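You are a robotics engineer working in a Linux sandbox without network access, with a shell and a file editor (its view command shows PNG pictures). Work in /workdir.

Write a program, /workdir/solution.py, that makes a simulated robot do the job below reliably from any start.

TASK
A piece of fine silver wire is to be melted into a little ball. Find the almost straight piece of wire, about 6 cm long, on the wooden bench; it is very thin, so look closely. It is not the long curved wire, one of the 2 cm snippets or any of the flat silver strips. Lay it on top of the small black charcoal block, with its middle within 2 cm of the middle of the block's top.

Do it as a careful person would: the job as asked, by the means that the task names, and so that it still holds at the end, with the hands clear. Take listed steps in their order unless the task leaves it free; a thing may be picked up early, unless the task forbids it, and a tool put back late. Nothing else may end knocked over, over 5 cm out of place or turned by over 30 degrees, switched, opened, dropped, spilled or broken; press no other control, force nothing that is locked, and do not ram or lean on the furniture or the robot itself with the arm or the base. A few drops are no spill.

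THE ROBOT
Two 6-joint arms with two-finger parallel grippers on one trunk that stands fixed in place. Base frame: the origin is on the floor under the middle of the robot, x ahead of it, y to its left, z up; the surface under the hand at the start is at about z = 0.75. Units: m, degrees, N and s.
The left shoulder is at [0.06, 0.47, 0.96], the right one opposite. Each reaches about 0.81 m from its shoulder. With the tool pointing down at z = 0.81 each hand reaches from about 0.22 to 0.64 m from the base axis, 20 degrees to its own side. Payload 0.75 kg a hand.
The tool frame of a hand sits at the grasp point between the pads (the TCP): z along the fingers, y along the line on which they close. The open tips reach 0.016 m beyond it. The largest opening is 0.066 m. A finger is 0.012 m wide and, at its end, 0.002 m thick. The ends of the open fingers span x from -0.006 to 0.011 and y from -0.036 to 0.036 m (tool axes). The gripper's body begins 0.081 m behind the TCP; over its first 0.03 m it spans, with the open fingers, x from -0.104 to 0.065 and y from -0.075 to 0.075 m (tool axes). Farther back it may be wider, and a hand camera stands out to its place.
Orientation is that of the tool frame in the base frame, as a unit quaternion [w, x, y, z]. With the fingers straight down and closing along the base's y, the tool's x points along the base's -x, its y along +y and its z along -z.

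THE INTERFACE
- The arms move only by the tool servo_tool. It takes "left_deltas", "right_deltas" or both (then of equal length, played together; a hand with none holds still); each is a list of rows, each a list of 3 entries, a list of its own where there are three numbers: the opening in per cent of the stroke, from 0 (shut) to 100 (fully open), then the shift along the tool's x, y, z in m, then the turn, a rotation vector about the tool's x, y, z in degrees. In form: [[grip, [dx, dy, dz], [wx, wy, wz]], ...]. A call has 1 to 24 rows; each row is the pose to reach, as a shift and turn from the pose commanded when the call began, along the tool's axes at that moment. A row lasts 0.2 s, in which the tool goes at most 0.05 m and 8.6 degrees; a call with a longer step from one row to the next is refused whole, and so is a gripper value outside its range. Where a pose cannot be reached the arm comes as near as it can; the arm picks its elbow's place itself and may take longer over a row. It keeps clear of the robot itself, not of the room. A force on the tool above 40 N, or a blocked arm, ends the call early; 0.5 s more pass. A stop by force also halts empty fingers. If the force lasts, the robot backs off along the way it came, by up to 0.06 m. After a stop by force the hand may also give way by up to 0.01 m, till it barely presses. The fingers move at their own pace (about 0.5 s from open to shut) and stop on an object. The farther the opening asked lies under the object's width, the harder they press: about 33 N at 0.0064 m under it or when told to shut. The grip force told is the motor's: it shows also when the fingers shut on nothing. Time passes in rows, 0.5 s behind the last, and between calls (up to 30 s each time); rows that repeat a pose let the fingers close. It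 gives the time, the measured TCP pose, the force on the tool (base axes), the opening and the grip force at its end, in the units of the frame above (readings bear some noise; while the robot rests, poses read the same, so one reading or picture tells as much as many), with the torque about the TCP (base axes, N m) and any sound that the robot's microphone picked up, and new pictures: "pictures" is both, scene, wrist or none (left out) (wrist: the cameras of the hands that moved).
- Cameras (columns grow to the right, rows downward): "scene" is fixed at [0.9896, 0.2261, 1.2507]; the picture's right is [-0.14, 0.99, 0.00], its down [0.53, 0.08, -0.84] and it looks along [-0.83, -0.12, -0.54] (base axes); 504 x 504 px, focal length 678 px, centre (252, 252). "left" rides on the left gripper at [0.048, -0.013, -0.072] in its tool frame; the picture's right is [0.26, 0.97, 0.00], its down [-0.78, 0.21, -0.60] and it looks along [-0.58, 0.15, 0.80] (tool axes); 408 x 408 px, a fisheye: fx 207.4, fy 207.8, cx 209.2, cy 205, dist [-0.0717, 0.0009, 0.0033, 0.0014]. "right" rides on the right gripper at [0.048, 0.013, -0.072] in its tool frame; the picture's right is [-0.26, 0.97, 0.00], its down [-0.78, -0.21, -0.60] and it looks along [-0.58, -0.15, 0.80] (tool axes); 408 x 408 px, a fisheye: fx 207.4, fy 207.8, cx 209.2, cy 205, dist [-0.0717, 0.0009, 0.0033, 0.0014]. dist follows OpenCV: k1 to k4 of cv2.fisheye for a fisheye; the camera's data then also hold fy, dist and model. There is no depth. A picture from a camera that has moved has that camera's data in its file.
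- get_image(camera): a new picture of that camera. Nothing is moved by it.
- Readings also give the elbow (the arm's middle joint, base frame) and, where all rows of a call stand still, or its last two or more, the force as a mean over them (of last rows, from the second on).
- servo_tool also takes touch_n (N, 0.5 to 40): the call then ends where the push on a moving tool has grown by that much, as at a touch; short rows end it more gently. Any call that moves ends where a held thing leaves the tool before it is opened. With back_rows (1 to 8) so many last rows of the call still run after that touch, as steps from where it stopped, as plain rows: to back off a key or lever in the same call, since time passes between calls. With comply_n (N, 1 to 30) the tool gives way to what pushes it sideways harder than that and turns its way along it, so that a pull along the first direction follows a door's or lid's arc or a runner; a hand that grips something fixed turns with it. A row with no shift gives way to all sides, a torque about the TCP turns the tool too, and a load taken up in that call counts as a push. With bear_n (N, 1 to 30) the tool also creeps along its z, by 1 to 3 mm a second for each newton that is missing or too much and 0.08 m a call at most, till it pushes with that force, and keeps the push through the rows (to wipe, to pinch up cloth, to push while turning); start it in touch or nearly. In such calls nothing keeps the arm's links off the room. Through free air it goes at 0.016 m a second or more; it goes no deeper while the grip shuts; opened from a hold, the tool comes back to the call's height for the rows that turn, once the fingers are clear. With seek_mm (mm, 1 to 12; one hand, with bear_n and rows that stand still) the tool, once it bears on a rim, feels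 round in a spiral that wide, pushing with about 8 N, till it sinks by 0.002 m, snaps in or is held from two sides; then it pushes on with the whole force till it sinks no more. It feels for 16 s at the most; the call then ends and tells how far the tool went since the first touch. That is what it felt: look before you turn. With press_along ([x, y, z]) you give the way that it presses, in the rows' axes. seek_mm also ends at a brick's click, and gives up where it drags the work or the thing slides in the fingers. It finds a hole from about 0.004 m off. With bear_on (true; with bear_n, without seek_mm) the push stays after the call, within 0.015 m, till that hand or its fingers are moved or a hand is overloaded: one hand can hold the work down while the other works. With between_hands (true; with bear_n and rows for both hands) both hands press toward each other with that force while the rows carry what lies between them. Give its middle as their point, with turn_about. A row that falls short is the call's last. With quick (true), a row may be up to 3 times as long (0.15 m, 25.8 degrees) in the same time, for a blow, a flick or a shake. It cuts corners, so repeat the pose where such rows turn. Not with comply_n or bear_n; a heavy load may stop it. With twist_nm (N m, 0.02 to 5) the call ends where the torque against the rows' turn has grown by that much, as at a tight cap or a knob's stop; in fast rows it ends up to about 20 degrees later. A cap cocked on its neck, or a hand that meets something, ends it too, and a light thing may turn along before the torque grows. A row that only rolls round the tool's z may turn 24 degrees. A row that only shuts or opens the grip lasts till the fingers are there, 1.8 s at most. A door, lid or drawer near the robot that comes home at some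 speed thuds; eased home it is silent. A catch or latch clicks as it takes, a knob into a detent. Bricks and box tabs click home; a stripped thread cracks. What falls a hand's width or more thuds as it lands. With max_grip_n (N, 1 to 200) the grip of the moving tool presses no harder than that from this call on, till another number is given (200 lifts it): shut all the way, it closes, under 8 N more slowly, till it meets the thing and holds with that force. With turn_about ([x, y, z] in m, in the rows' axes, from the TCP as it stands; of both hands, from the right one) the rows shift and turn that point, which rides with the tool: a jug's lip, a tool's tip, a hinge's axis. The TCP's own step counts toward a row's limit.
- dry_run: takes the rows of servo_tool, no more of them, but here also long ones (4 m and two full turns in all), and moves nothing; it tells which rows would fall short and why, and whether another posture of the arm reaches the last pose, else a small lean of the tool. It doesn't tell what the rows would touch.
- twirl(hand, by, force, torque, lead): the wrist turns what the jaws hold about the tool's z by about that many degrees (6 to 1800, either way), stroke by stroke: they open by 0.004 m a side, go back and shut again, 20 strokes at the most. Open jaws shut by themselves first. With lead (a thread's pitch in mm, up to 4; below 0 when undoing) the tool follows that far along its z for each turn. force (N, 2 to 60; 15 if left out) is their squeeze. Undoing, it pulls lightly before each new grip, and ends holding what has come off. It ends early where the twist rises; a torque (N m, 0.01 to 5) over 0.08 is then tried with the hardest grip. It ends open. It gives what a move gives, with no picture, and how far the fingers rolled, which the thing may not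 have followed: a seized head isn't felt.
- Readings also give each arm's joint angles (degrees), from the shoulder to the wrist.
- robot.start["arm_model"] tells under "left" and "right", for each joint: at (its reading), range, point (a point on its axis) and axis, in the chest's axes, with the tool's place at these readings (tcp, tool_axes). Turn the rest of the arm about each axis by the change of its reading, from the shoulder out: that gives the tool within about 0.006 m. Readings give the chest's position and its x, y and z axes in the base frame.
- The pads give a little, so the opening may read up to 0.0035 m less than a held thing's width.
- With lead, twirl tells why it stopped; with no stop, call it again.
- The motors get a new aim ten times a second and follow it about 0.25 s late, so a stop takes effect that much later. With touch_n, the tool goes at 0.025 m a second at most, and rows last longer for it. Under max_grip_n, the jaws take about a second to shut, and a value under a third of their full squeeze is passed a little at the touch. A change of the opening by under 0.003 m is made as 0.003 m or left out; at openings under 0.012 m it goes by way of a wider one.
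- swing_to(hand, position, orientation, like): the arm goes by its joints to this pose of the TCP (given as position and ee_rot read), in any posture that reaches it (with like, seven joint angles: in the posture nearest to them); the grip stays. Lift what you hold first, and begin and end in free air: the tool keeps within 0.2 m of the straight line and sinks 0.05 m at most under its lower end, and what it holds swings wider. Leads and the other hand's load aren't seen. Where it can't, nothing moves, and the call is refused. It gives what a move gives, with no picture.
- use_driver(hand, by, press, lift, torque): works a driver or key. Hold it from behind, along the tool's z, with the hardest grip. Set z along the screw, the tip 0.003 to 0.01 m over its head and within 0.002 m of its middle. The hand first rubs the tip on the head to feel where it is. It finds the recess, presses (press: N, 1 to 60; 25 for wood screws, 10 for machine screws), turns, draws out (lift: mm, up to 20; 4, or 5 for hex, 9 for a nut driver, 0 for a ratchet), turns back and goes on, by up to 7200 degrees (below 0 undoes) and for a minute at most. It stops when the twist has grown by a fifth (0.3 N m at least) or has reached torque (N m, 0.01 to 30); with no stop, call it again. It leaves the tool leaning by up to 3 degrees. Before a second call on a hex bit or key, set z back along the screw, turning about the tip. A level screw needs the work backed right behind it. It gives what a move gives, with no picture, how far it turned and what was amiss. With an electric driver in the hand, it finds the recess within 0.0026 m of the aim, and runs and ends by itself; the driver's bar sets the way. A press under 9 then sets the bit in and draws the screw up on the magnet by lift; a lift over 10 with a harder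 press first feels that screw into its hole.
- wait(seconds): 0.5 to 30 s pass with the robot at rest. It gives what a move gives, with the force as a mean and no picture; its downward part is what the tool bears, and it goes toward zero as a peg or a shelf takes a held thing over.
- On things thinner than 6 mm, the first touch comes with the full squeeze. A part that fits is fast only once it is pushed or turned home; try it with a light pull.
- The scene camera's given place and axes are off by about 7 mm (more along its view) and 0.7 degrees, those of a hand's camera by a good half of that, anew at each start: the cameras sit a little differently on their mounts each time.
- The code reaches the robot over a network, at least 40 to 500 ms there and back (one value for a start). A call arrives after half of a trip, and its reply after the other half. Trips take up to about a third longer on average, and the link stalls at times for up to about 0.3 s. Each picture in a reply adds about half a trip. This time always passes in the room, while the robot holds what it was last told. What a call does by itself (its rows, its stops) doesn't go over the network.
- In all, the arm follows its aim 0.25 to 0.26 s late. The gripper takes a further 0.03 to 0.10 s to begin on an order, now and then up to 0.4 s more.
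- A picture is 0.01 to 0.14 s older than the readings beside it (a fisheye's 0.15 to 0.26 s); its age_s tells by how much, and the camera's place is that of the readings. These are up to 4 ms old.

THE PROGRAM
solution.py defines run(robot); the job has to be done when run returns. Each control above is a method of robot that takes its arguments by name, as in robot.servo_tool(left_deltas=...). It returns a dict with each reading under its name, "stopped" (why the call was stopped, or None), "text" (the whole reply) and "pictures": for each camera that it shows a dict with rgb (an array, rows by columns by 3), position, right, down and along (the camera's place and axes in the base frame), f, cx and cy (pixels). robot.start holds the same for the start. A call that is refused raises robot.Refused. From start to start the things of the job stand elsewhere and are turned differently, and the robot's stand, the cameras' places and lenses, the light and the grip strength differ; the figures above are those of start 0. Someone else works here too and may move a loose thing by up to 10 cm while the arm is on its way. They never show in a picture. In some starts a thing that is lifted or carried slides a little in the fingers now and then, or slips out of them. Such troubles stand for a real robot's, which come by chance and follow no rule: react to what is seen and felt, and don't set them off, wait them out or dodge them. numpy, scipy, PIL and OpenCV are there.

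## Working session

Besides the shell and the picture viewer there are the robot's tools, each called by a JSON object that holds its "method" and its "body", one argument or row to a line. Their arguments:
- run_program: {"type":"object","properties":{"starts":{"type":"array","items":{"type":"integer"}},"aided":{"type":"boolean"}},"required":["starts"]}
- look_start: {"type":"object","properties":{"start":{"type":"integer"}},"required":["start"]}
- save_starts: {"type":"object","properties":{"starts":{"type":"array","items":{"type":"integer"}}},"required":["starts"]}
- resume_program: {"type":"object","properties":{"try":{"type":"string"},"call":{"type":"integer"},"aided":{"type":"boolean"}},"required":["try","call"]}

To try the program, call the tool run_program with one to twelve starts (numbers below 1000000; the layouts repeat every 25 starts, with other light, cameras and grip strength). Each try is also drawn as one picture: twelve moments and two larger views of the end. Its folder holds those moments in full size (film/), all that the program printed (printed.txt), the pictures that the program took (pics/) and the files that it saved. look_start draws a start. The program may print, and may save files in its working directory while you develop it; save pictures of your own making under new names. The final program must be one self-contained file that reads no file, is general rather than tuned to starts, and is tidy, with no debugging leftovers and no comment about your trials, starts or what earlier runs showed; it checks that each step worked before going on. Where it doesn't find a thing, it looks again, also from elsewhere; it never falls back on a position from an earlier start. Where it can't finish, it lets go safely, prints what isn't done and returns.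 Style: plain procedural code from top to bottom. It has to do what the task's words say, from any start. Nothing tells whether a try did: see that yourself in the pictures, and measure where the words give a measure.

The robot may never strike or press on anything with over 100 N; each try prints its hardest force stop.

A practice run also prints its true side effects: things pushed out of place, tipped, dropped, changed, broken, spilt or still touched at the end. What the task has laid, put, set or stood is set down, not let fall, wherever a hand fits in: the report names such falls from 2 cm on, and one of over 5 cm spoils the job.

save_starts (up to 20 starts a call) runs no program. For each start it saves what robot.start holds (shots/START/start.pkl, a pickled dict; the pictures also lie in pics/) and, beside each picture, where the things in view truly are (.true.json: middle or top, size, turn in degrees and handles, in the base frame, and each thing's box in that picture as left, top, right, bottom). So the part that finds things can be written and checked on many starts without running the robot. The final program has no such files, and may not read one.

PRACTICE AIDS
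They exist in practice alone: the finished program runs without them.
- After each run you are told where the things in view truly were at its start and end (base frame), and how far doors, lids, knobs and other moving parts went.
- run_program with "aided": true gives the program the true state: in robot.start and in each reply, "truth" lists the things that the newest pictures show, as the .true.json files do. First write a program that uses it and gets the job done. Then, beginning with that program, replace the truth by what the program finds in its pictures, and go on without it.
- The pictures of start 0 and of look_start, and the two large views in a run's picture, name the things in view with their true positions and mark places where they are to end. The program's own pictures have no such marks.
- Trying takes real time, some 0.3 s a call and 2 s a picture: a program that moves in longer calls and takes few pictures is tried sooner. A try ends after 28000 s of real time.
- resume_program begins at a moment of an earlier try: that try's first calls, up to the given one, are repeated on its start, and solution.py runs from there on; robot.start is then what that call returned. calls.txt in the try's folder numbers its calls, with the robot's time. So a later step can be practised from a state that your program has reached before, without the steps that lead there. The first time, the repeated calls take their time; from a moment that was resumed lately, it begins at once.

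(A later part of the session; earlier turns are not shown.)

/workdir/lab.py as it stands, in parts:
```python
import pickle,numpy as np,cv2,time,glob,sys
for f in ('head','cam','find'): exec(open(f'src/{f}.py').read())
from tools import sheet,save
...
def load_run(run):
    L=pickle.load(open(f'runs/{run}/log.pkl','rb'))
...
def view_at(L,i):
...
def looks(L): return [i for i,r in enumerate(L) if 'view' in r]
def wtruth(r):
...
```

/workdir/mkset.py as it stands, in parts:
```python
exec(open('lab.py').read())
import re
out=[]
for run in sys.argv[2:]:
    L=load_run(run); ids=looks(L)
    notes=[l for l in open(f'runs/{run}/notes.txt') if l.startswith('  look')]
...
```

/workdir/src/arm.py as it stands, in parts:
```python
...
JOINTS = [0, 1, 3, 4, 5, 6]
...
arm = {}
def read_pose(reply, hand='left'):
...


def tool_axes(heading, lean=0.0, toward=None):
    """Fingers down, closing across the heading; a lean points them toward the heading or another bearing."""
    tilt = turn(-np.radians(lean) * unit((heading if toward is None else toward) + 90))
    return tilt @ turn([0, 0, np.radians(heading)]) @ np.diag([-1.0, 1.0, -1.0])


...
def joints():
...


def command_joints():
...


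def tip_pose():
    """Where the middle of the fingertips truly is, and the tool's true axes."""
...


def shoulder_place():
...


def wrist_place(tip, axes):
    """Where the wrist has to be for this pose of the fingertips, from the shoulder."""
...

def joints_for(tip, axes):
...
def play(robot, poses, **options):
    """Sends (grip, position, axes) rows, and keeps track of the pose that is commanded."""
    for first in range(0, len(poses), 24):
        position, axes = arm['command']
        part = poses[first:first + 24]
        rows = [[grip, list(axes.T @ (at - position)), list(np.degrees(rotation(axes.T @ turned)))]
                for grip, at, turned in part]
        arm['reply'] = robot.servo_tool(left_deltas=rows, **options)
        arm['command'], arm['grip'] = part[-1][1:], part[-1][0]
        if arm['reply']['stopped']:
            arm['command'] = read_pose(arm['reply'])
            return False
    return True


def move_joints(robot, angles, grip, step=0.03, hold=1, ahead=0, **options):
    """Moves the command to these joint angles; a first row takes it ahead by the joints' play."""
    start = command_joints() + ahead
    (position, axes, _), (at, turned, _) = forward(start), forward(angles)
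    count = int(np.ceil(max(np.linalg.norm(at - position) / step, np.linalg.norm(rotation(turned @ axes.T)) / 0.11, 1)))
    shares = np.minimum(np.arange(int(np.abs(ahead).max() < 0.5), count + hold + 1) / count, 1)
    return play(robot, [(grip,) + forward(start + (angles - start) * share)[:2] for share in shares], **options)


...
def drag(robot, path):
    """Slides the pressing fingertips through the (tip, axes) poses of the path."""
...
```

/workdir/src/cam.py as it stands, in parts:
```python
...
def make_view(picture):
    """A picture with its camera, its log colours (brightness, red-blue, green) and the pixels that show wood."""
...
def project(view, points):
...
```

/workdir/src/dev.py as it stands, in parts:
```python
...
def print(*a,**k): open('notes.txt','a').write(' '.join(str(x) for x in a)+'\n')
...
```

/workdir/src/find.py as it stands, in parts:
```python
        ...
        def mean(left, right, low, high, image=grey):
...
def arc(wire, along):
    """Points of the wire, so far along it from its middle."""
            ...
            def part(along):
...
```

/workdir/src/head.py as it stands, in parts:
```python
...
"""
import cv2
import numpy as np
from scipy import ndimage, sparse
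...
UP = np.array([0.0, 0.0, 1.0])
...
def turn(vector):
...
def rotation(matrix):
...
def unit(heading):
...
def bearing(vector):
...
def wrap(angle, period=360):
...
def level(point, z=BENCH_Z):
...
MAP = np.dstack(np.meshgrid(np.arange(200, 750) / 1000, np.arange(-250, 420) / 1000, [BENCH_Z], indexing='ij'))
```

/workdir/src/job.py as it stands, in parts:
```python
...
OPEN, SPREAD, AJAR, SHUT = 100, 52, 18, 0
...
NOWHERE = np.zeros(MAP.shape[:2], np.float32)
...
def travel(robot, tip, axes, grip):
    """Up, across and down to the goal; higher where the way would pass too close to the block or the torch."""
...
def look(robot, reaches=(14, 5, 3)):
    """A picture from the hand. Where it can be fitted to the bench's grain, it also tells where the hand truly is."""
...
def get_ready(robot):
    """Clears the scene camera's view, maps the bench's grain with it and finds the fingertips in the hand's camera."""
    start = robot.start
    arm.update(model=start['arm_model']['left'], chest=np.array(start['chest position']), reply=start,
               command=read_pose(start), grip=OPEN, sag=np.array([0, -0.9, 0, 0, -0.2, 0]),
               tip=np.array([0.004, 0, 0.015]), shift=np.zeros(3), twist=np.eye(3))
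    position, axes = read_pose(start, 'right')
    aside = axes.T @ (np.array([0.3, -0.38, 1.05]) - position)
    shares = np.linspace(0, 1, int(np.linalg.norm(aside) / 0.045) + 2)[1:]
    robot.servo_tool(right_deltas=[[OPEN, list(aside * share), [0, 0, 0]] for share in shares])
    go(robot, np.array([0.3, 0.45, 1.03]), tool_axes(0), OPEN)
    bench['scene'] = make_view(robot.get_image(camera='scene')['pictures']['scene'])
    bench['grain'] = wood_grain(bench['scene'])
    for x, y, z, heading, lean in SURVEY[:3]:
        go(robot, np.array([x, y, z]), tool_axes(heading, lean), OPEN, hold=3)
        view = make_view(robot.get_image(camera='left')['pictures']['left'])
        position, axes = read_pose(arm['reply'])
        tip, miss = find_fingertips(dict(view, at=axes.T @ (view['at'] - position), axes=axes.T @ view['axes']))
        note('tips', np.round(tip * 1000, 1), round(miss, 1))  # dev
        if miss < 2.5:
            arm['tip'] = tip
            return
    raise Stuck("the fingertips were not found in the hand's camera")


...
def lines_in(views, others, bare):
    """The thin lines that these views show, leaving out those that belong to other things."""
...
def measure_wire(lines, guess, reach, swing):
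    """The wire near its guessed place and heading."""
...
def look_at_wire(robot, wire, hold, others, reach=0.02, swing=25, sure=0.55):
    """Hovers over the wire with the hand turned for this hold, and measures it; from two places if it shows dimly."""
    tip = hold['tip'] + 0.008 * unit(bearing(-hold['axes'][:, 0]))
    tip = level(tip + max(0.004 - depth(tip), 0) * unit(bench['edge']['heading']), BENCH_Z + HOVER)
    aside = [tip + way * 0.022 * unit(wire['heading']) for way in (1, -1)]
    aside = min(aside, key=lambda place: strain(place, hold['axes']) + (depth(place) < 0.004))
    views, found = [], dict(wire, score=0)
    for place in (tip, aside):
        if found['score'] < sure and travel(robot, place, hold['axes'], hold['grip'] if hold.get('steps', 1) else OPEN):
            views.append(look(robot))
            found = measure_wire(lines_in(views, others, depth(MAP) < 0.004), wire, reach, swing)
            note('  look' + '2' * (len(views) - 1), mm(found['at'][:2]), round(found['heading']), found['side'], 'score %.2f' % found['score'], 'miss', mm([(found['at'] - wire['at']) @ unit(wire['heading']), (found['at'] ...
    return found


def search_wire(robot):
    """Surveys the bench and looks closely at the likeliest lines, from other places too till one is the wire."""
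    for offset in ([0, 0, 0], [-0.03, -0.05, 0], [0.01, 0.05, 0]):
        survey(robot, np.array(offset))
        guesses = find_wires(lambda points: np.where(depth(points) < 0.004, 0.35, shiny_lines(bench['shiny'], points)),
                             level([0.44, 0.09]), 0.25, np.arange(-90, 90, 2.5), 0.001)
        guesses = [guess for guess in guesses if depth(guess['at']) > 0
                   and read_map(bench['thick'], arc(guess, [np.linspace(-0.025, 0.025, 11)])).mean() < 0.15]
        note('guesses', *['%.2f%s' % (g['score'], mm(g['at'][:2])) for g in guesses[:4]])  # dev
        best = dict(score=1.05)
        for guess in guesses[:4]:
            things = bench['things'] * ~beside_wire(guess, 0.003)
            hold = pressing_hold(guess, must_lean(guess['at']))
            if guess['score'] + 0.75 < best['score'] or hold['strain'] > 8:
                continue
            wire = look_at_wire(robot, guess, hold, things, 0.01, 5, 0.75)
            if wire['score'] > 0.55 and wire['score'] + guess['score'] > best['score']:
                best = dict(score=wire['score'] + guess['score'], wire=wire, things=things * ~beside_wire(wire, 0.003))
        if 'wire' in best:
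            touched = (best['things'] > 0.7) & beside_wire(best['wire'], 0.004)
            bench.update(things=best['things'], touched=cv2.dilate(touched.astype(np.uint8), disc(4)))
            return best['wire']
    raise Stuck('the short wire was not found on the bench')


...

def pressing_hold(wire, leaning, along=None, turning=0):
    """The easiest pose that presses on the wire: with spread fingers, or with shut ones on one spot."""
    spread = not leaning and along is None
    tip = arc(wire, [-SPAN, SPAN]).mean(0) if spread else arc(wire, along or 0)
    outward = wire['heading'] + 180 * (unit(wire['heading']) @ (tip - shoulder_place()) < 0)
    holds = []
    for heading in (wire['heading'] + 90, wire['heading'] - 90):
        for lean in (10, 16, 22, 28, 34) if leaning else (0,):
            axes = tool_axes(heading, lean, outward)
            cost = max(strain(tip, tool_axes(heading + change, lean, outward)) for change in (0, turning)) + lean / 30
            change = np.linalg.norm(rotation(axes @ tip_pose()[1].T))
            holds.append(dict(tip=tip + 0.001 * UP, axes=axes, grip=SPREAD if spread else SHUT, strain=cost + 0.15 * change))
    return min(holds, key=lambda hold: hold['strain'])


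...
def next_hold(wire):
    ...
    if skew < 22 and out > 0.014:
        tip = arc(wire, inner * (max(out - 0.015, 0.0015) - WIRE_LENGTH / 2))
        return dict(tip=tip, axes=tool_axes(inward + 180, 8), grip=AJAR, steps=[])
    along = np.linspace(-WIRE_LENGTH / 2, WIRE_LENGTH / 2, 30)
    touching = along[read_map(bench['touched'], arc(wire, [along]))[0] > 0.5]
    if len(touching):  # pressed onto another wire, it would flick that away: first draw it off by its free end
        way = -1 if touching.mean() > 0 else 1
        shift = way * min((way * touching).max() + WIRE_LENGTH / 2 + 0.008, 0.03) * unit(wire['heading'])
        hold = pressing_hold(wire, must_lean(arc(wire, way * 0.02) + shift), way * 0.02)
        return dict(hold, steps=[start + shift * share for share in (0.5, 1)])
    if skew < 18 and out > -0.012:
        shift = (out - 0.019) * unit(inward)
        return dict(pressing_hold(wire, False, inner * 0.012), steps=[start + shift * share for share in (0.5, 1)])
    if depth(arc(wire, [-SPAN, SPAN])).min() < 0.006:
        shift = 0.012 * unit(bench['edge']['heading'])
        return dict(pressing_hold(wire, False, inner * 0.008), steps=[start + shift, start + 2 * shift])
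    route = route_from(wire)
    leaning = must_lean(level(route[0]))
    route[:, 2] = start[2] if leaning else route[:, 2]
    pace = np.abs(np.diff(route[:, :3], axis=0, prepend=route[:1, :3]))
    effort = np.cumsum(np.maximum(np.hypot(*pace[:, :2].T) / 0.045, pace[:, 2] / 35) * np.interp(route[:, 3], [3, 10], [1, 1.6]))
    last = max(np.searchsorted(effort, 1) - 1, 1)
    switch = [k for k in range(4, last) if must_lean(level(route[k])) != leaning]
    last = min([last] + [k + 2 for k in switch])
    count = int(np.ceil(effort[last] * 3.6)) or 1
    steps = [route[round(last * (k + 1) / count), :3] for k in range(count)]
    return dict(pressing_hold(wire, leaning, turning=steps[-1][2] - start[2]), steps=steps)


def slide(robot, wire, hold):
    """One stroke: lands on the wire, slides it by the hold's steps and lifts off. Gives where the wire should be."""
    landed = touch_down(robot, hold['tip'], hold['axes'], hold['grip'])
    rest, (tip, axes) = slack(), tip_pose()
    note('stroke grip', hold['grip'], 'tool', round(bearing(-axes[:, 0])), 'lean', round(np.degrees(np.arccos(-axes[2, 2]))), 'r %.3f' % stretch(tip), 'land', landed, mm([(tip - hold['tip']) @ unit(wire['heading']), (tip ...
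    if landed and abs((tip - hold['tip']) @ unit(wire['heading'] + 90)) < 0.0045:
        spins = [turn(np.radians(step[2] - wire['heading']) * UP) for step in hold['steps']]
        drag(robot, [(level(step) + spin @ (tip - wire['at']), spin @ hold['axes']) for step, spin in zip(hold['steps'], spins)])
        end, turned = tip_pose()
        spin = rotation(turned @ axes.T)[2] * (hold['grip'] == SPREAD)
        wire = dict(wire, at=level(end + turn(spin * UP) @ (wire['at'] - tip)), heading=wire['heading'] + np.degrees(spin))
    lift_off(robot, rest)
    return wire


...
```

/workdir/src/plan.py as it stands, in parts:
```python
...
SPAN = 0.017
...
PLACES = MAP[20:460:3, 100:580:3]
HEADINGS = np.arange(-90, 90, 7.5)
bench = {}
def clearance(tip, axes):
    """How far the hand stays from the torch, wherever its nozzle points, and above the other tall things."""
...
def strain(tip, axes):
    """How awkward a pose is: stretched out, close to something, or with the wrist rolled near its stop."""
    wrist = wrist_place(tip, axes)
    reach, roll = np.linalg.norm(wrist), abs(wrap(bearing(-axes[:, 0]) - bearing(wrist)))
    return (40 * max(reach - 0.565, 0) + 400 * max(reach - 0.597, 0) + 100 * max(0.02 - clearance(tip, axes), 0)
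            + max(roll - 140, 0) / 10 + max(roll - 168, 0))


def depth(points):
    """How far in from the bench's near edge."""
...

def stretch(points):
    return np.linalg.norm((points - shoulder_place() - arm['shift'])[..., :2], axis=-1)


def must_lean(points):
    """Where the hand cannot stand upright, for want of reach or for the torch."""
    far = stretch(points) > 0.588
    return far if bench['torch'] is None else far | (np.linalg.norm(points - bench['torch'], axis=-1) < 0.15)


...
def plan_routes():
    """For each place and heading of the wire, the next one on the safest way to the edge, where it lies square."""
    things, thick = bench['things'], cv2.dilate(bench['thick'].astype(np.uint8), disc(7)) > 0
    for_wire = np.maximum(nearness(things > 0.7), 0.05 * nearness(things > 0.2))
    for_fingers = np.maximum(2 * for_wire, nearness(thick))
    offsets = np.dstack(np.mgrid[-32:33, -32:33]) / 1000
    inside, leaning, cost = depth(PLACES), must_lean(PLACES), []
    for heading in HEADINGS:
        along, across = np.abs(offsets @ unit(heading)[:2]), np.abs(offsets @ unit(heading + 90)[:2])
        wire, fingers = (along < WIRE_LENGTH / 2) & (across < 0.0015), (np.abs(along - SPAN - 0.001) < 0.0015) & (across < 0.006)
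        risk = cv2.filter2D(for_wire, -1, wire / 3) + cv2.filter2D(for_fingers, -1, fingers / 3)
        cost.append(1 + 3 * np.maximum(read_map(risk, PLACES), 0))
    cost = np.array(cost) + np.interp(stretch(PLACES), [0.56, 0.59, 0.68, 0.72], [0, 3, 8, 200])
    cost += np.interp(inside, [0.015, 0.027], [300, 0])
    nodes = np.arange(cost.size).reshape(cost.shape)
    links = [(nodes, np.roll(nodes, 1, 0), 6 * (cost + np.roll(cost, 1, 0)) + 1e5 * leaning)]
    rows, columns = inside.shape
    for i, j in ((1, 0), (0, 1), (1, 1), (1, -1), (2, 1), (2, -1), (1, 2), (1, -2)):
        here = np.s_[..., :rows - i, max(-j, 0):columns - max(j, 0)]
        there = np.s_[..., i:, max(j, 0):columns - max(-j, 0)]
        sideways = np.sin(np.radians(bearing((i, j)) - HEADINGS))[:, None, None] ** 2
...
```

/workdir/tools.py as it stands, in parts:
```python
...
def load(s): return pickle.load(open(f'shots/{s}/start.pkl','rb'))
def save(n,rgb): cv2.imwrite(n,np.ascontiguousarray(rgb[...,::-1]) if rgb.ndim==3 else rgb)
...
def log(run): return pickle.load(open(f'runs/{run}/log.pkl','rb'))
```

View /workdir/o.png

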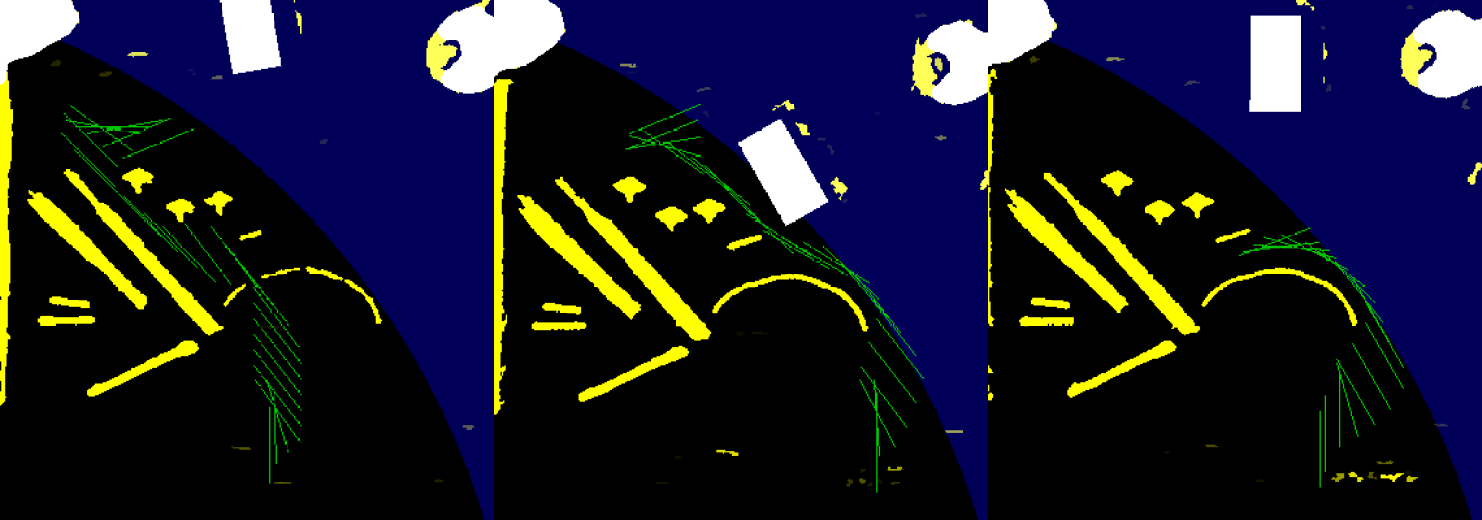

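```bash
cd /workdir; cat > t9.py <<'E'
exec(open('lab.py').read())
L=load_run('050_start9'); ks=looks(L); print(ks, [t for t in L[0]['truth'] if t['name']=='short silver wire'])
ims=[]
for k in ks[24:26]:
    v=view_at(L,k); w=dict(at=level([.514,.030]),heading=-66,side=1)
    im=v['rgb'].copy(); im[v['clear']==0]//=2
    for p in project(v,arc(w,[-0.033,0.033])): cv2.circle(im,tuple(p.round().astype(int).tolist()),2,(255,0,0),-1)
    ims.append(cv2.resize(im,None,fx=1.7,fy=1.7,interpolation=cv2.INTER_CUBIC)); print(k,v['at'],v['fitted'])
save('o.png',np.hstack(ims))
E
python3 t9.py
```

```text
[7, 12, 16, 20, 23, 26, 29, 33, 37, 39, 46, 48, 52, 54, 61, 63, 70, 75, 79, 83, 86, 89, 92, 96, 102, 104, 109, 111, 115, 117, 121, 123, 126, 130, 134, 138, 141, 144, 147, 151, 159, 163, 170, 172, 176, 178, 184, 186] [{'name': 'short silver wire', 'centre': [0.52, 0.035, 0.75], 'size': [0.054, 0.024, 0.001], 'yaw': -90.0, 'tilt': 0, 'foot_top_z': [0.75, 0.751]}]
102 [0.46883579 0.03112359 0.84902394] True
104 [0.46308315 0.06769456 0.85531895] True
```

View /workdir/o.png

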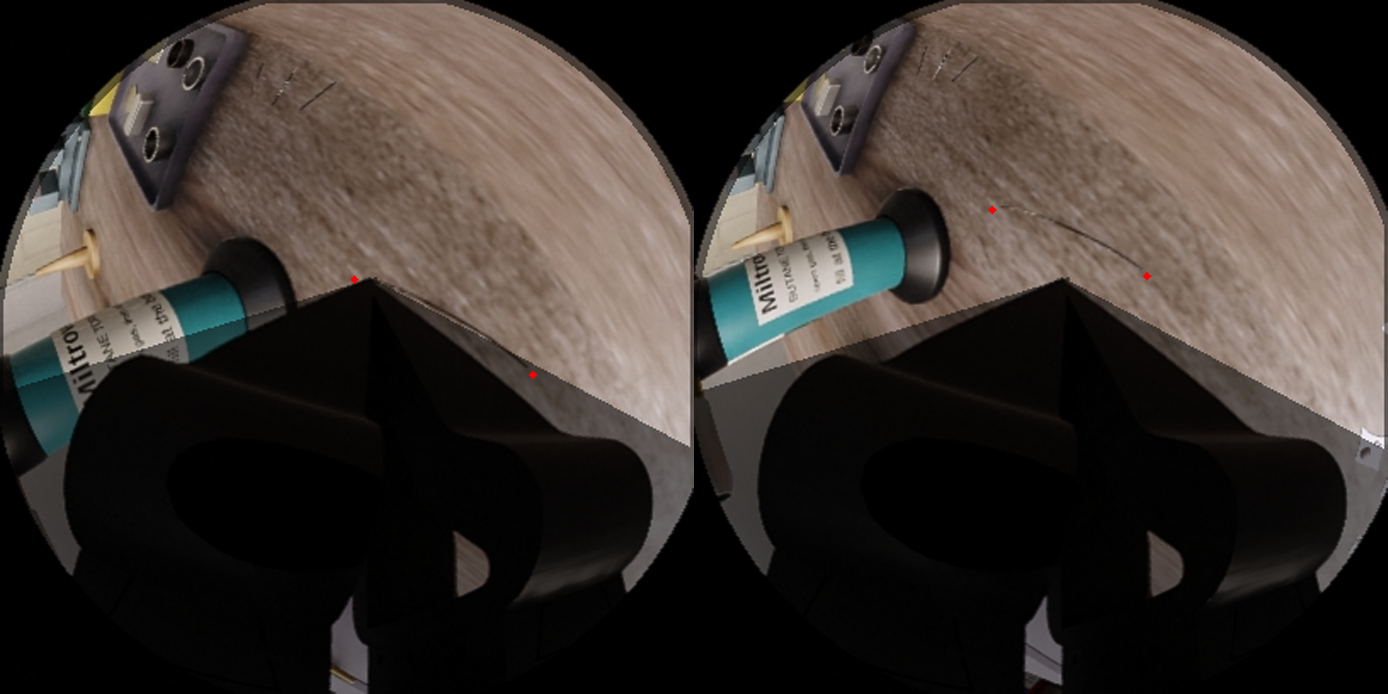

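```bash
cd /workdir; cat > t10.py <<'E'
exec(open('lab.py').read())
L=load_run('050_start9'); ks=looks(L)
w=dict(at=level([.514,.030]),heading=-66,side=1)
vs=[]
for k in (102,104,159,163):
    r=L[k]; v=view_at(L,k); v0=make_view(r['pictures']['left']); p,R,g,t=r['pose']; tip=p+R@t
    tw=v['axes']@v0['axes'].T; P=v['at']+tw@(tip-v0['at']); A=tw@R
    print(k,np.round(P*1000),'head',round(bearing(-A[:,0])),'lean',round(np.degrees(np.arccos(-A[2,2]))),'shift',np.round((P-tip)*1000),'wire in tool',np.round((arc(w,[-.029,0,.029])-P)@A*1000).tolist(), L[k-1]['left_joint angles'])
    f=measure_wire(lines_in([v],NOWHERE,NOWHERE),w,0.01,5); print(f)
E
python3 t10.py
```

```text
102 [516.  15. 776.] head 21 lean 34 shift [-10. -12. -17.] wire in tool [[-6.0, 50.0, -3.0], [-5.0, 26.0, 13.0], [-8.0, 3.0, 29.0]] [36.6, 52.6, 0.0, 65.0, 36.0, 36.4, 37.4]
{'at': array([0.51085544, 0.03578916, 0.75      ]), 'heading': np.float64(-65.47927292421483), 'side': -1, 'score': np.float32(0.02084107)}
104 [513.  54. 783.] head 22 lean 34 shift [-10. -13. -16.] wire in tool [[6.0, 24.0, 24.0], [8.0, 0.0, 40.0], [4.0, -24.0, 56.0]] [34.2, 46.2, 0.0, 76.2, 38.6, 31.8, 31.6]
{'at': array([0.5128185 , 0.03025235, 0.75      ]), 'heading': np.float64(-67.05959754061755), 'side': 1, 'score': np.float32(0.44392273)}
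159 [517.  19. 777.] head 25 lean 35 shift [-10.  -1. -18.] wire in tool [[-5.0, 49.0, -0.0], [-2.0, 25.0, 16.0], [-4.0, 1.0, 33.0]] [37.9, 52.2, 0.0, 65.7, 34.4, 33.0, 41.4]
{'at': array([0.52135863, 0.00431695, 0.75      ]), 'heading': np.float64(-69.55036178751062), 'side': -1, 'score': np.float32(0.14521843)}
163 [512.  38. 786.] head 25 lean 35 shift [-10. -13. -16.] wire in tool [[-2.0, 38.0, 18.0], [1.0, 14.0, 34.0], [-1.0, -10.0, 51.0]] [35.9, 47.0, 0.0, 74.4, 36.8, 30.9, 37.0]
{'at': array([0.51289294, 0.03007676, 0.75      ]), 'heading': np.float64(-66.99723249438387), 'side': 1, 'score': np.float32(0.6446165)}
```

```bash
cd /workdir; cat > t4.py <<'E'
exec(open('lab.py').read())
def show(run,a,b):
    L=load_run(run); tw=np.eye(3); sh=np.zeros(3)
    for i,r in enumerate(L[:b]):
        if 'view' in r:
            v=make_view(r['pictures']['left']); p,R,g,t=r['pose']; tip=p+R@t
            tw=r['view']['axes']@v['axes'].T; sh=r['view']['at']+tw@(tip-v['at'])-tip
            if i>=a: print(i,'look',np.round(sh*1000).astype(int),np.round((tip+sh)*1000-[0,0,750]).astype(int))
        elif r.get('left_position') is not None and i>=a:
            p,R=read_pose(r); P=p+R@t+sh; A=tw@R; w=wtruth(r); q=np.array(r['left_joint angles'])[JOINTS]
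            print(i,'%.0f %.0f %.1f'%tuple(P*1000-[0,0,750]),'lv%.1f pt%.1f h%d'%(np.degrees(A[2,1]),np.degrees(A[2,0]),wrap(bearing(-A[:,0])+90,180)),'q %.1f %.1f %.1f'%(q[1],q[2],q[4]),'F%d'%np.linalg.norm(r['left_contact_force']),w and ('%d %d'%tuple(np.array(w['centre'][:2])*1000),int(w['yaw']),w['tilt']))
show(sys.argv[1],int(sys.argv[2]),int(sys.argv[3]))
E
python3 t4.py 050_start0 143 200
```

```text
143 423 5 33.9 lv0.0 pt-0.3 h45 q 68.2 25.3 87.9 F33 ('425 4', -158, 0)
144 look [-1 -3 -2] [423   4  34]
145 423 3 10.2 lv-0.3 pt-1.3 h45 q 67.6 30.9 81.8 F35 ('425 4', -158, 0)
146 421 4 8.3 lv-0.2 pt-0.5 h45 q 68.0 30.5 82.5 F30 ('425 4', -158, 0)
147 418 6 0.2 lv-0.3 pt0.5 h45 q 69.3 29.5 83.2 F19 ('425 4', -158, 1)
148 418 6 0.2 lv-0.3 pt0.4 h45 q 69.3 29.5 83.1 F15 ('425 4', -158, 1)
149 416 0 0.3 lv-0.1 pt-0.2 h45 q 69.7 28.7 83.0 F12 ('422 -1', -158, 0)
150 405 -6 0.2 lv-0.0 pt0.1 h45 q 69.5 29.2 83.1 F10 ('413 -7', -160, 0)
151 403 -8 0.1 lv-0.1 pt0.0 h44 q 69.7 28.8 83.2 F31 ('411 -9', -160, 1)
152 401 -5 -0.0 lv-0.2 pt-0.5 h44 q 66.6 35.1 79.4 F35 ('409 -7', -161, 0)
153 402 -3 8.7 lv-0.3 pt-0.7 h44 q 65.4 35.7 79.9 F26 ('408 -4', -161, 0)
154 397 5 3.1 lv-0.3 pt-0.4 h44 q 62.6 42.4 76.2 F37 ('408 -4', -161, 0)
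155 401 3 1.1 lv0.4 pt1.2 h44 q 66.8 34.4 81.6 F34 ('408 -4', -161, 0)
156 look [-1 -4 -2] [401   2   1]
157 395 11 1.0 lv0.6 pt3.0 h44 q 65.3 37.6 81.7 F35 ('405 0', -115, 180)
158 418 18 6.2 lv-0.4 pt2.3 h44 q 67.0 33.1 83.7 F29 ('405 0', -115, 180)
159 look [-1 -4 -2] [418  18   6]
160 406 4 0.3 lv0.7 pt0.2 h40 q 66.0 36.0 79.7 F16 ('400 -5', -116, 180)
161 400 -1 -0.3 lv-0.2 pt0.3 h40 q 66.0 36.1 79.7 F15 ('400 -5', -116, 180)
162 403 1 0.2 lv-0.1 pt0.3 h40 q 66.0 36.1 79.7 F2 ('400 -5', -116, 180)
163 403 -2 4.0 lv0.1 pt-0.3 h40 q 66.1 35.2 80.1 F19 ('400 -5', -116, 180)
164 405 -1 4.6 lv0.2 pt-0.3 h40 q 66.1 35.1 80.1 F10 ('400 -5', -116, 180)
165 402 1 0.6 lv-0.1 pt0.3 h40 q 66.0 36.0 79.8 F8 ('400 -5', -116, 180)
166 404 -0 0.9 lv-0.1 pt-0.2 h40 q 65.9 36.1 79.3 F13 ('400 -5', -116, 180)
167 410 -9 25.9 lv-0.3 pt-2.9 h40 q 64.1 34.9 79.7 F7 ('400 -5', -116, 180)
168 402 5 44.5 lv0.4 pt2.1 h40 q 64.0 31.6 88.1 F12 ('400 -5', -116, 180)
169 look [-1 -3 -3] [402   6  44]
170 399 -10 30.3 lv-0.6 pt-0.6 h39 q 65.4 31.5 84.1 F26 ('400 -5', -116, 180)
171 399 -7 20.4 lv0.2 pt-0.3 h39 q 65.2 33.6 82.4 F21 ('400 -5', -116, 180)
172 400 -8 8.8 lv0.3 pt-0.5 h39 q 66.5 33.3 81.3 F13 ('400 -5', -116, 180)
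173 398 -4 0.4 lv0.5 pt0.8 h39 q 67.4 33.2 81.9 F22 ('400 -5', -116, 180)
174 399 -6 -0.4 lv0.4 pt0.0 h39 q 67.4 33.3 80.8 F15 ('400 -6', -117, 175)
175 400 -12 -0.8 lv0.1 pt-0.4 h38 q 69.4 29.3 82.5 F31 ('401 -11', -118, 179)
176 398 -13 -0.6 lv0.1 pt-0.4 h37 q 69.4 29.3 82.4 F20 ('399 -13', -118, 179)
177 397 -14 -0.7 lv0.1 pt-0.5 h38 q 69.3 29.5 82.3 F15 ('398 -14', -118, 179)
178 397 -11 -0.9 lv0.0 pt-1.5 h38 q 66.2 35.8 78.0 F34 ('398 -11', -118, 179)
179 405 -5 7.6 lv0.3 pt-2.0 h38 q 64.5 37.5 77.6 F18 ('402 -4', -118, 180)
180 404 -3 -1.1 lv0.2 pt-3.2 h38 q 62.8 42.7 73.0 F28 ('406 -9', -150, 65)
181 404 -1 -0.7 lv-10.0 pt-1.6 h37 q 65.9 37.0 78.2 F30 ('406 -8', -130, 117)
182 look [-1 -4 -2] [404  -2   0]
183 402 0 0.2 lv-10.1 pt-1.4 h37 q 64.3 40.3 76.3 F33 ('405 -8', -130, 116)
184 375 -14 0.8 lv-9.1 pt1.0 h38 q 65.1 38.4 78.9 F29 ('401 -11', -114, 180)
185 look [-1 -4 -2] [375 -14   1]
186 369 -10 5.3 lv-9.1 pt1.6 h38 q 62.7 42.5 77.6 F32 ('401 -11', -114, 180)
187 389 2 6.8 lv-10.2 pt1.7 h38 q 64.0 39.6 79.9 F32 ('401 -11', -114, 180)
188 look [-1 -4 -2] [389   2   7]
189 391 -1 0.7 lv-3.1 pt1.9 h44 q 64.8 38.6 79.2 F23 ('401 -11', -114, 180)
190 391 -1 0.6 lv-3.2 pt1.7 h44 q 64.8 38.7 79.1 F24 ('401 -11', -114, 180)
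191 395 -7 15.9 lv-3.6 pt-0.5 h44 q 62.9 39.4 78.0 F20 ('401 -11', -114, 180)
192 404 -16 109.4 lv-3.6 pt-1.8 h43 q 66.3 14.6 98.1 F10 ('401 -11', -114, 180)
193 385 -24 87.1 lv-0.6 pt0.1 h40 q 68.7 14.0 98.3 F10 ('401 -11', -114, 180)
194 look [ 0 -4 -2] [386 -24  87]
195 402 -24 76.7 lv-0.6 pt-2.4 h46 q 68.8 15.7 94.5 F6 ('401 -11', -114, 180)
196 406 -25 68.4 lv-0.2 pt-3.0 h44 q 68.4 18.1 92.0 F24 ('401 -11', -114, 180)
197 407 -24 68.0 lv-0.2 pt-3.6 h43 q 66.5 22.0 89.4 F32 ('401 -11', -114, 180)
198 408 -21 52.9 lv-0.1 pt-2.7 h42 q 67.2 23.5 88.1 F5 ('401 -11', -114, 180)
199 405 -21 41.3 lv-0.1 pt-2.6 h42 q 66.9 26.4 85.7 F3 ('401 -11', -114, 180)
```

```bash
cd /workdir; python3 - <<'E'
import pickle
L=pickle.load(open('runs/050_start0/log.pkl','rb'))
for i in (149,150,151,152,175,176,177):
    print(i,[l for l in L[i]['text'].split('\n') if not l.startswith(('left_','right_','chest','clock','truth'))][:4])
print(L[150].keys())
L=pickle.load(open('runs/050_start11/log.pkl','rb')); print(L[199]['stopped'])
import glob,re,collections
c=collections.Counter()
for f in glob.glob('runs/0[45][056]_*/log.pkl'):
    for r in pickle.load(open(f,'rb'))[1:]:
        t=r.get('text','')
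        for l in t.split('\n'):
            if not l.startswith(('left_','right_','chest','clock','truth')): c[re.sub(r'-?[\d.]+','#',l)[:230]]+=1
for k,v in c.most_common(25): print(v,k)
E
```

```text
149 ['left hand out of reach, approached as far as the arm can: row 6 (row 6: joint 2 at its end (1 is at the shoulder); short by 0.001 m and 0.0 degrees)', "left joints allow a turn about the tool's z of: [180.0, -160.0]"]
150 ["left joints allow a turn about the tool's z of: [180.0, -160.0]"]
151 ['left hand out of reach, approached as far as the arm can: row 2 (row 2: joint 2 at its end (1 is at the shoulder); short by 0.002 m and 0.0 degrees)', "left joints allow a turn about the tool's z of: [180.0, -160.0]"]
152 ["left joints allow a turn about the tool's z of: [180.0, -170.0]"]
175 ["left joints allow a turn about the tool's z of: [170.0, -170.0]"]
176 ['left hand out of reach, approached as far as the arm can: row 2 (row 2: joint 2 at its end (1 is at the shoulder); short by 0.001 m and 0.0 degrees)', "left joints allow a turn about the tool's z of: [170.0, -170.0]"]
177 ['left hand out of reach, approached as far as the arm can: row 2 (row 2: joint 2 at its end (1 is at the shoulder); short by 0.0 m and 0.0 degrees)', "left joints allow a turn about the tool's z of: [170.0, -170.0]"]
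dict_keys(['stopped', 'text', 'clock', 'left_position', 'left_ee_rot', 'left_contact_force', 'left_torque', 'left_finger_gap', 'left_finger_force', 'left_joint angles', 'left_elbow', 'right_position', 'right_ee_rot', 'right_contact_force', 'right_torque', 'right_finger_gap', 'right_finger_force', 'right_joint angles', 'right_elbow', "left joints allow a turn about the tool's z of", 'chest position', 'chest axes', 'truth', 'pictures'])
stopped in row 7 (left hand): the held thing left the tool; the commanded pose is now the measured one
3317 left joints allow a turn about the tool's z of: [#, #]
732 taken
431 stops so far: #, the hardest at # N
28 right joints allow a turn about the tool's z of: [#, #]
5 stopped in row # (left hand): the force on the tool passed its limit at # N (the readings are from after the stop); the commanded pose is now the measured one
5 left hand out of reach, approached as far as the arm can: row # (row #: joint # at its end (# is at the shoulder); short by # m and # degrees)
1 heard: thud, thud
1 left hand out of reach, approached as far as the arm can: row # (row #: the arm is stretched; short by # m and # degrees)
1 heard: thud
1 stopped in row # (left hand): the held thing left the tool; the commanded pose is now the measured one
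```

```bash
cd /workdir; cat > t11.py <<'E'
exec(open('lab.py').read())
L=load_run('050_start0'); m=arm['model']; print(m['range'],m['at']); print(np.round(m['point'],3).tolist())
for r in (0.55,0.56,0.57,0.58,0.59,0.6):
    for lean in (0,2,4):
        tip=level(shoulder_place()+r*unit(-54)); A=tool_axes(-54,lean); print(r,lean,np.round(joints_for(tip,A)[[1,2]],1),round(np.linalg.norm(wrist_place(tip,A)),3),end=' | ')
    print()
import glob
for f in sorted(glob.glob('runs/0[45][056]_*/log.pkl')):
    LL=pickle.load(open(f,'rb'))
    for i,r in enumerate(LL):
        if 'out of reach' in r.get('text',''): print(f,i,r['left_joint angles'],r['text'].split('\n')[0][-90:])
E
python3 t11.py
```

```text
[[-175.0, 175.0], [-104.0, 70.0], [0.0, 0.0], [2.0, 178.0], [-175.0, 175.0], [-105.0, 126.0], [-175.0, 175.0]] [22.2, 8.79, 0.0, 81.96, -0.06, 89.96, 22.06]
[[0.06, 0.47, -0.048], [0.06, 0.47, 0.0], [0.06, 0.47, 0.0], [0.157, 0.43, 0.287], [0.342, 0.355, 0.285], [0.435, 0.317, 0.284], [0.434, 0.318, 0.179]]
0.55 0 [54.7 58.9] 0.554 | 0.55 2 [53.  62.3] 0.547 | 0.55 4 [51.4 65.5] 0.539 | 
0.56 0 [57.1 54. ] 0.564 | 0.56 2 [55.2 57.8] 0.557 | 0.56 4 [53.5 61.2] 0.549 | 
0.57 0 [59.8 48.5] 0.574 | 0.57 2 [57.7 52.7] 0.567 | 0.57 4 [55.9 56.5] 0.559 | 
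0.58 0 [63. 42.] 0.584 | 0.58 2 [60.6 47. ] 0.577 | 0.58 4 [58.4 51.3] 0.569 | 
0.59 0 [67.1 33.8] 0.594 | 0.59 2 [63.9 40.2] 0.587 | 0.59 4 [61.4 45.4] 0.579 | 
0.6 0 [72. 24.] 0.604 | 0.6 2 [68.4 31.3] 0.597 | 0.6 4 [64.9 38.2] 0.589 | 
runs/050_start0/log.pkl 149 [52.8, 69.7, 0.0, 28.7, -1.7, 83.0, 5.6] clock: 243.8
runs/050_start0/log.pkl 151 [54.2, 69.7, 0.0, 28.8, -1.6, 83.2, 6.3] clock: 246.6
runs/050_start0/log.pkl 176 [55.0, 69.4, 0.0, 29.3, -1.8, 82.4, 0.1] clock: 284.2
runs/050_start0/log.pkl 177 [55.1, 69.3, 0.0, 29.5, -1.8, 82.3, 0.3] clock: 285.3
runs/050_start0/log.pkl 192 [53.4, 66.3, 0.0, 14.6, 2.0, 98.1, 3.8] clock: 309.4
runs/050_start0/log.pkl 213 [53.8, 69.7, 0.0, 29.2, 8.1, 82.1, 1.4] clock: 342.3
```

```bash
cd /workdir; cp -r src src_bak050; python3 - <<'E'
import re
def sub(f,a,b):
    s=open(f'src/{f}.py').read(); assert s.count(a)==1,(f,a,s.count(a)); open(f'src/{f}.py','w').write(s.replace(a,b))
sub('head','import cv2\n','import re\n\nimport cv2\n')
sub('arm',"""            arm['command'] = read_pose(arm['reply'])
            return False
""","""            arm['command'] = read_pose(arm['reply'])
            arm['holding'] &= 'left the tool' not in arm['reply']['stopped']
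            return False
        short = re.search(r'out of reach.*?row (\\d+)', arm['reply']['text'])
        if short and 'bear_n' in options:
            arm['command'] = part[int(short[1]) - 1][1:]
            return False
""")
sub('arm',"""    start = command_joints() + ahead
""","""    limits = np.array(arm['model']['range'])[JOINTS].T + [[0.7], [-0.7]]
    start, angles = np.clip([command_joints() + ahead, angles], *limits)
""")
sub('arm',"""def tool_axes(heading, lean=0.0, toward=None):
    \"\"\"Fingers down, closing across the heading; a lean points them toward the heading or another bearing.\"\"\"
    tilt = turn(-np.radians(lean) * unit((heading if toward is None else toward) + 90))
    return tilt @ turn([0, 0, np.radians(heading)]) @ np.diag([-1.0, 1.0, -1.0])
""","""def tool_axes(heading, lean=0.0, roll=0.0):
    \"\"\"Fingers down, closing across the heading; a lean points them toward the heading, a roll to its left.\"\"\"
    return Rotation.from_euler('ZYX', [heading, -lean, roll], degrees=True).as_matrix() @ np.diag([-1.0, 1.0, -1.0])
""")
sub('plan',"""    return (40 * max(reach - 0.565, 0) + 400 * max(reach - 0.597, 0) + 100 * max(0.02 - clearance(tip, axes), 0)
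            + max(roll - 140, 0) / 10 + max(roll - 168, 0))
""","""    farthest = min(0.597, 0.59 + wrist[2] / 4)  # with the wrist low, the shoulder meets its stop sooner
    return (np.interp(reach, [0.565, 0.578, 0.7], [0, 0.5, 13]) + 300 * max(reach - farthest, 0)
            + 100 * max(0.02 - clearance(tip, axes), 0) + max(roll - 140, 0) / 10 + max(roll - 168, 0))
""")
sub('plan',"""def stretch(points):
    return np.linalg.norm((points - shoulder_place() - arm['shift'])[..., :2], axis=-1)


def must_lean(points):
    \"\"\"Where the hand cannot stand upright, for want of reach or for the torch.\"\"\"
    far = stretch(points) > 0.588
""","""def stretch(points):
    \"\"\"How far the wrist is from the shoulder when the hand stands upright there.\"\"\"
    return np.linalg.norm(points - shoulder_place() - arm['shift'] + 0.215 * arm['twist'][2], axis=-1)


def must_lean(points, heading):
    \"\"\"Where the hand cannot stand nearly upright on a wire with this heading, for want of reach or for the torch.\"\"\"
    far = stretch(points) - np.abs((points - shoulder_place()) @ unit(heading + 90)) * 0.028 > 0.587
""")
sub('plan',"""    inside, leaning, cost = depth(PLACES), must_lean(PLACES), []
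""","""    inside, leaning, cost = depth(PLACES), np.array([must_lean(PLACES, heading) for heading in HEADINGS]), []
""")
sub('plan',"""    cost = np.array(cost) + np.interp(stretch(PLACES), [0.56, 0.59, 0.68, 0.72], [0, 3, 8, 200])
""","""    cost = np.array(cost) + np.interp(stretch(PLACES), [0.56, 0.6, 0.68, 0.72], [0, 3, 8, 200]) + 3 * leaning
""")
sub('plan',"1e5 * leaning)]","1e5 * (leaning | np.roll(leaning, 1, 0)))]")
sub('job',"""def pressing_hold(wire, leaning, along=None, turning=0):
    \"\"\"The easiest pose that presses on the wire: with spread fingers, or with shut ones on one spot.\"\"\"
    spread = not leaning and along is None
    tip = arc(wire, [-SPAN, SPAN]).mean(0) if spread else arc(wire, along or 0)
    outward = wire['heading'] + 180 * (unit(wire['heading']) @ (tip - shoulder_place()) < 0)
    holds = []
    for heading in (wire['heading'] + 90, wire['heading'] - 90):
        for lean in (10, 16, 22, 28, 34) if leaning else (0,):
            axes = tool_axes(heading, lean, outward)
            cost = max(strain(tip, tool_axes(heading + change, lean, outward)) for change in (0, turning)) + lean / 30
            change = np.linalg.norm(rotation(axes @ tip_pose()[1].T))
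            holds.append(dict(tip=tip + 0.001 * UP, axes=axes, grip=SPREAD if spread else SHUT, strain=cost + 0.15 * change))
    return min(holds, key=lambda hold: hold['strain'])
""","""def carried(wire, step, tip, axes):
    \"\"\"The pose of fingertips that have slid the wire to this step (x, y, heading).\"\"\"
    spin = turn(np.radians(step[2] - wire['heading']) * UP)
    return level(step) + spin @ (tip - wire['at']), spin @ axes


def pressing_hold(wire, steps, leaning, along=None):
    \"\"\"The easiest pose that presses on the wire for these steps: with spread fingers, or with shut ones on one spot.

    Across the wire the hand can lean only a little, or the fingers' corners would stand on the bench.
    \"\"\"
    spread = not leaning and along is None
    tip, holds = arc(wire, [-SPAN, SPAN]).mean(0) if spread else arc(wire, along or 0), []
    for heading in (wire['heading'] + 90, wire['heading'] - 90):
        outward = [np.sign(unit(heading + side) @ (tip - shoulder_place())) for side in (0, 90)]
        for lean in (0, 1.5, 3, 4.5):
            for roll in (10, 16, 22, 28, 34) if leaning else (0,):
                axes = tool_axes(heading, lean * outward[0], roll * outward[1])
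                cost = max(strain(*pose) for pose in [(tip, axes)] + [carried(wire, step, tip, axes) for step in steps[-1:]])
                cost += lean / 5 + roll / 30 + 0.15 * np.linalg.norm(rotation(axes @ tip_pose()[1].T))
                place = tip + 0.001 * UP + lean * outward[0] * 0.0004 * unit(heading)
                holds.append(dict(tip=place, axes=axes, grip=SPREAD if spread else SHUT, steps=steps, strain=cost))
    return min(holds, key=lambda hold: hold['strain'])
""")
sub('job',"""        hold = pressing_hold(wire, must_lean(arc(wire, way * 0.02) + shift), way * 0.02)
        return dict(hold, steps=[start + shift * share for share in (0.5, 1)])
""","""        leaning = must_lean(arc(wire, way * 0.02) + shift, wire['heading'])
        return pressing_hold(wire, [start + shift / 2, start + shift], leaning, way * 0.02)
""")
sub('job',"return dict(pressing_hold(wire, False, inner * 0.012), steps=[start + shift * share for share in (0.5, 1)])","return pressing_hold(wire, [start + shift / 2, start + shift], False, inner * 0.012)")
sub('job',"""        shift = 0.012 * unit(bench['edge']['heading'])
        return dict(pressing_hold(wire, False, inner * 0.008), steps=[start + shift, start + 2 * shift])
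""","""        shift = 0.024 * unit(bench['edge']['heading'])
        return pressing_hold(wire, [start + shift / 2, start + shift], False, inner * 0.008)
""")
sub('job',"leaning = must_lean(level(route[0]))","leaning = must_lean(level(route[0]), start[2])")
sub('job',"must_lean(level(route[k])) != leaning","must_lean(level(route[k]), route[k, 2]) != leaning")
sub('job',"return dict(pressing_hold(wire, leaning, turning=steps[-1][2] - start[2]), steps=steps)","return pressing_hold(wire, steps, leaning)")
sub('job',"""        spins = [turn(np.radians(step[2] - wire['heading']) * UP) for step in hold['steps']]
        drag(robot, [(level(step) + spin @ (tip - wire['at']), spin @ hold['axes']) for step, spin in zip(hold['steps'], spins)])
        end, turned = tip_pose()
        spin = rotation(turned @ axes.T)[2] * (hold['grip'] == SPREAD)
""","""        drag(robot, [carried(wire, step, tip, hold['axes']) for step in hold['steps']])
        end, turned = tip_pose()
        spin = 0.75 * rotation(turned @ axes.T)[2] * (hold['grip'] == SPREAD)
""")
sub('job',"""    \"\"\"Hovers over the wire with the hand turned for this hold, and measures it; from two places if it shows dimly.\"\"\"
""","""    \"\"\"Hovers over the wire with the hand turned for this hold, and measures it; from more places if it shows dimly.\"\"\"
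""")
sub('job',"""    aside = [tip + way * 0.022 * unit(wire['heading']) for way in (1, -1)]
    aside = min(aside, key=lambda place: strain(place, hold['axes']) + (depth(place) < 0.004))
    views, found = [], dict(wire, score=0)
    for place in (tip, aside):
        if found['score'] < sure and travel(robot, place, hold['axes'], hold['grip'] if hold.get('steps', 1) else OPEN):
            views.append(look(robot))
            found = measure_wire(lines_in(views, others, depth(MAP) < 0.004), wire, reach, swing)
""","""    aside = [tip + way * 0.022 * unit(wire['heading']) for way in (1, -1)]
    aside = min(aside, key=lambda place: strain(place, hold['axes']) + (depth(place) < 0.004))
    views, found = [], dict(wire, score=0)
    for place, enough in ((tip, sure), (aside, sure), (tip + 0.006 * UP, sure - 0.15)):
        if found['score'] < enough and travel(robot, place, hold['axes'], hold['grip'] if hold['steps'] else OPEN):
            views.append(look(robot))
            wires = [measure_wire(lines_in(some, others, depth(MAP) < 0.004), wire, reach, swing)
                     for some in (views, views[-1:])[:len(views)]]
            found = max(wires + [found], key=lambda wire: wire['score'])
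""")
sub('job',"""            hold = pressing_hold(guess, must_lean(guess['at']))
            if guess['score'] + 0.75 < best['score'] or hold['strain'] > 8:
""","""            hold = pressing_hold(guess, [np.r_[guess['at'][:2], guess['heading']]], must_lean(guess['at'], guess['heading']))
            if guess['score'] + 0.75 < best['score'] or clearance(hold['tip'], hold['axes']) < 0:
""")
sub('job',"command=read_pose(start), grip=OPEN,","command=read_pose(start), grip=OPEN, holding=False,")
sub('job',"'r %.3f' % stretch(tip),","'r %.3f w %.3f q %.0f' % (stretch(tip), np.linalg.norm(wrist_place(tip, axes)), joints()[1]),")
E
grep -n "tool_axes(" src/*.py | grep -v exp_; python3 - <<'E'
import numpy as np
exec(open('/workdir/src/head.py').read()); exec(open('/workdir/src/arm.py').read())
print(np.round(tool_axes(0,10)[:,2],2),np.round(tool_axes(0,0,10)[:,2],2),np.round(tool_axes(90,4,30),2))
E
```

```text
src/arm.py:17:def tool_axes(heading, lean=0.0, roll=0.0):
src/dev.py:58:    go(robot,[0.3,0.45,1.03],tool_axes(0),100,pictures='scene')
src/dev.py:60:    go(robot,[0.42,0.05,0.93],tool_axes(-45,10),100,hold=3); look(robot,True)
src/job.py:59:    go(robot, np.array([0.3, 0.45, 1.03]), tool_axes(0), OPEN)
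src/job.py:63:        go(robot, np.array([x, y, z]), tool_axes(heading, lean), OPEN, hold=3)
src/job.py:78:        pose = np.array([x, y, z]) + offset, tool_axes(heading + 500 * offset[1], lean)
src/job.py:179:                axes = tool_axes(heading, lean * outward[0], roll * outward[1])
src/job.py:200:        return dict(tip=tip, axes=tool_axes(inward + 180, 8), grip=AJAR, steps=[])
[ 0.17  0.   -0.98] [ 0.    0.17 -0.98] [[-0.   -0.87 -0.5 ]
 [-1.   -0.03  0.06]
 [-0.07  0.5  -0.86]]
```

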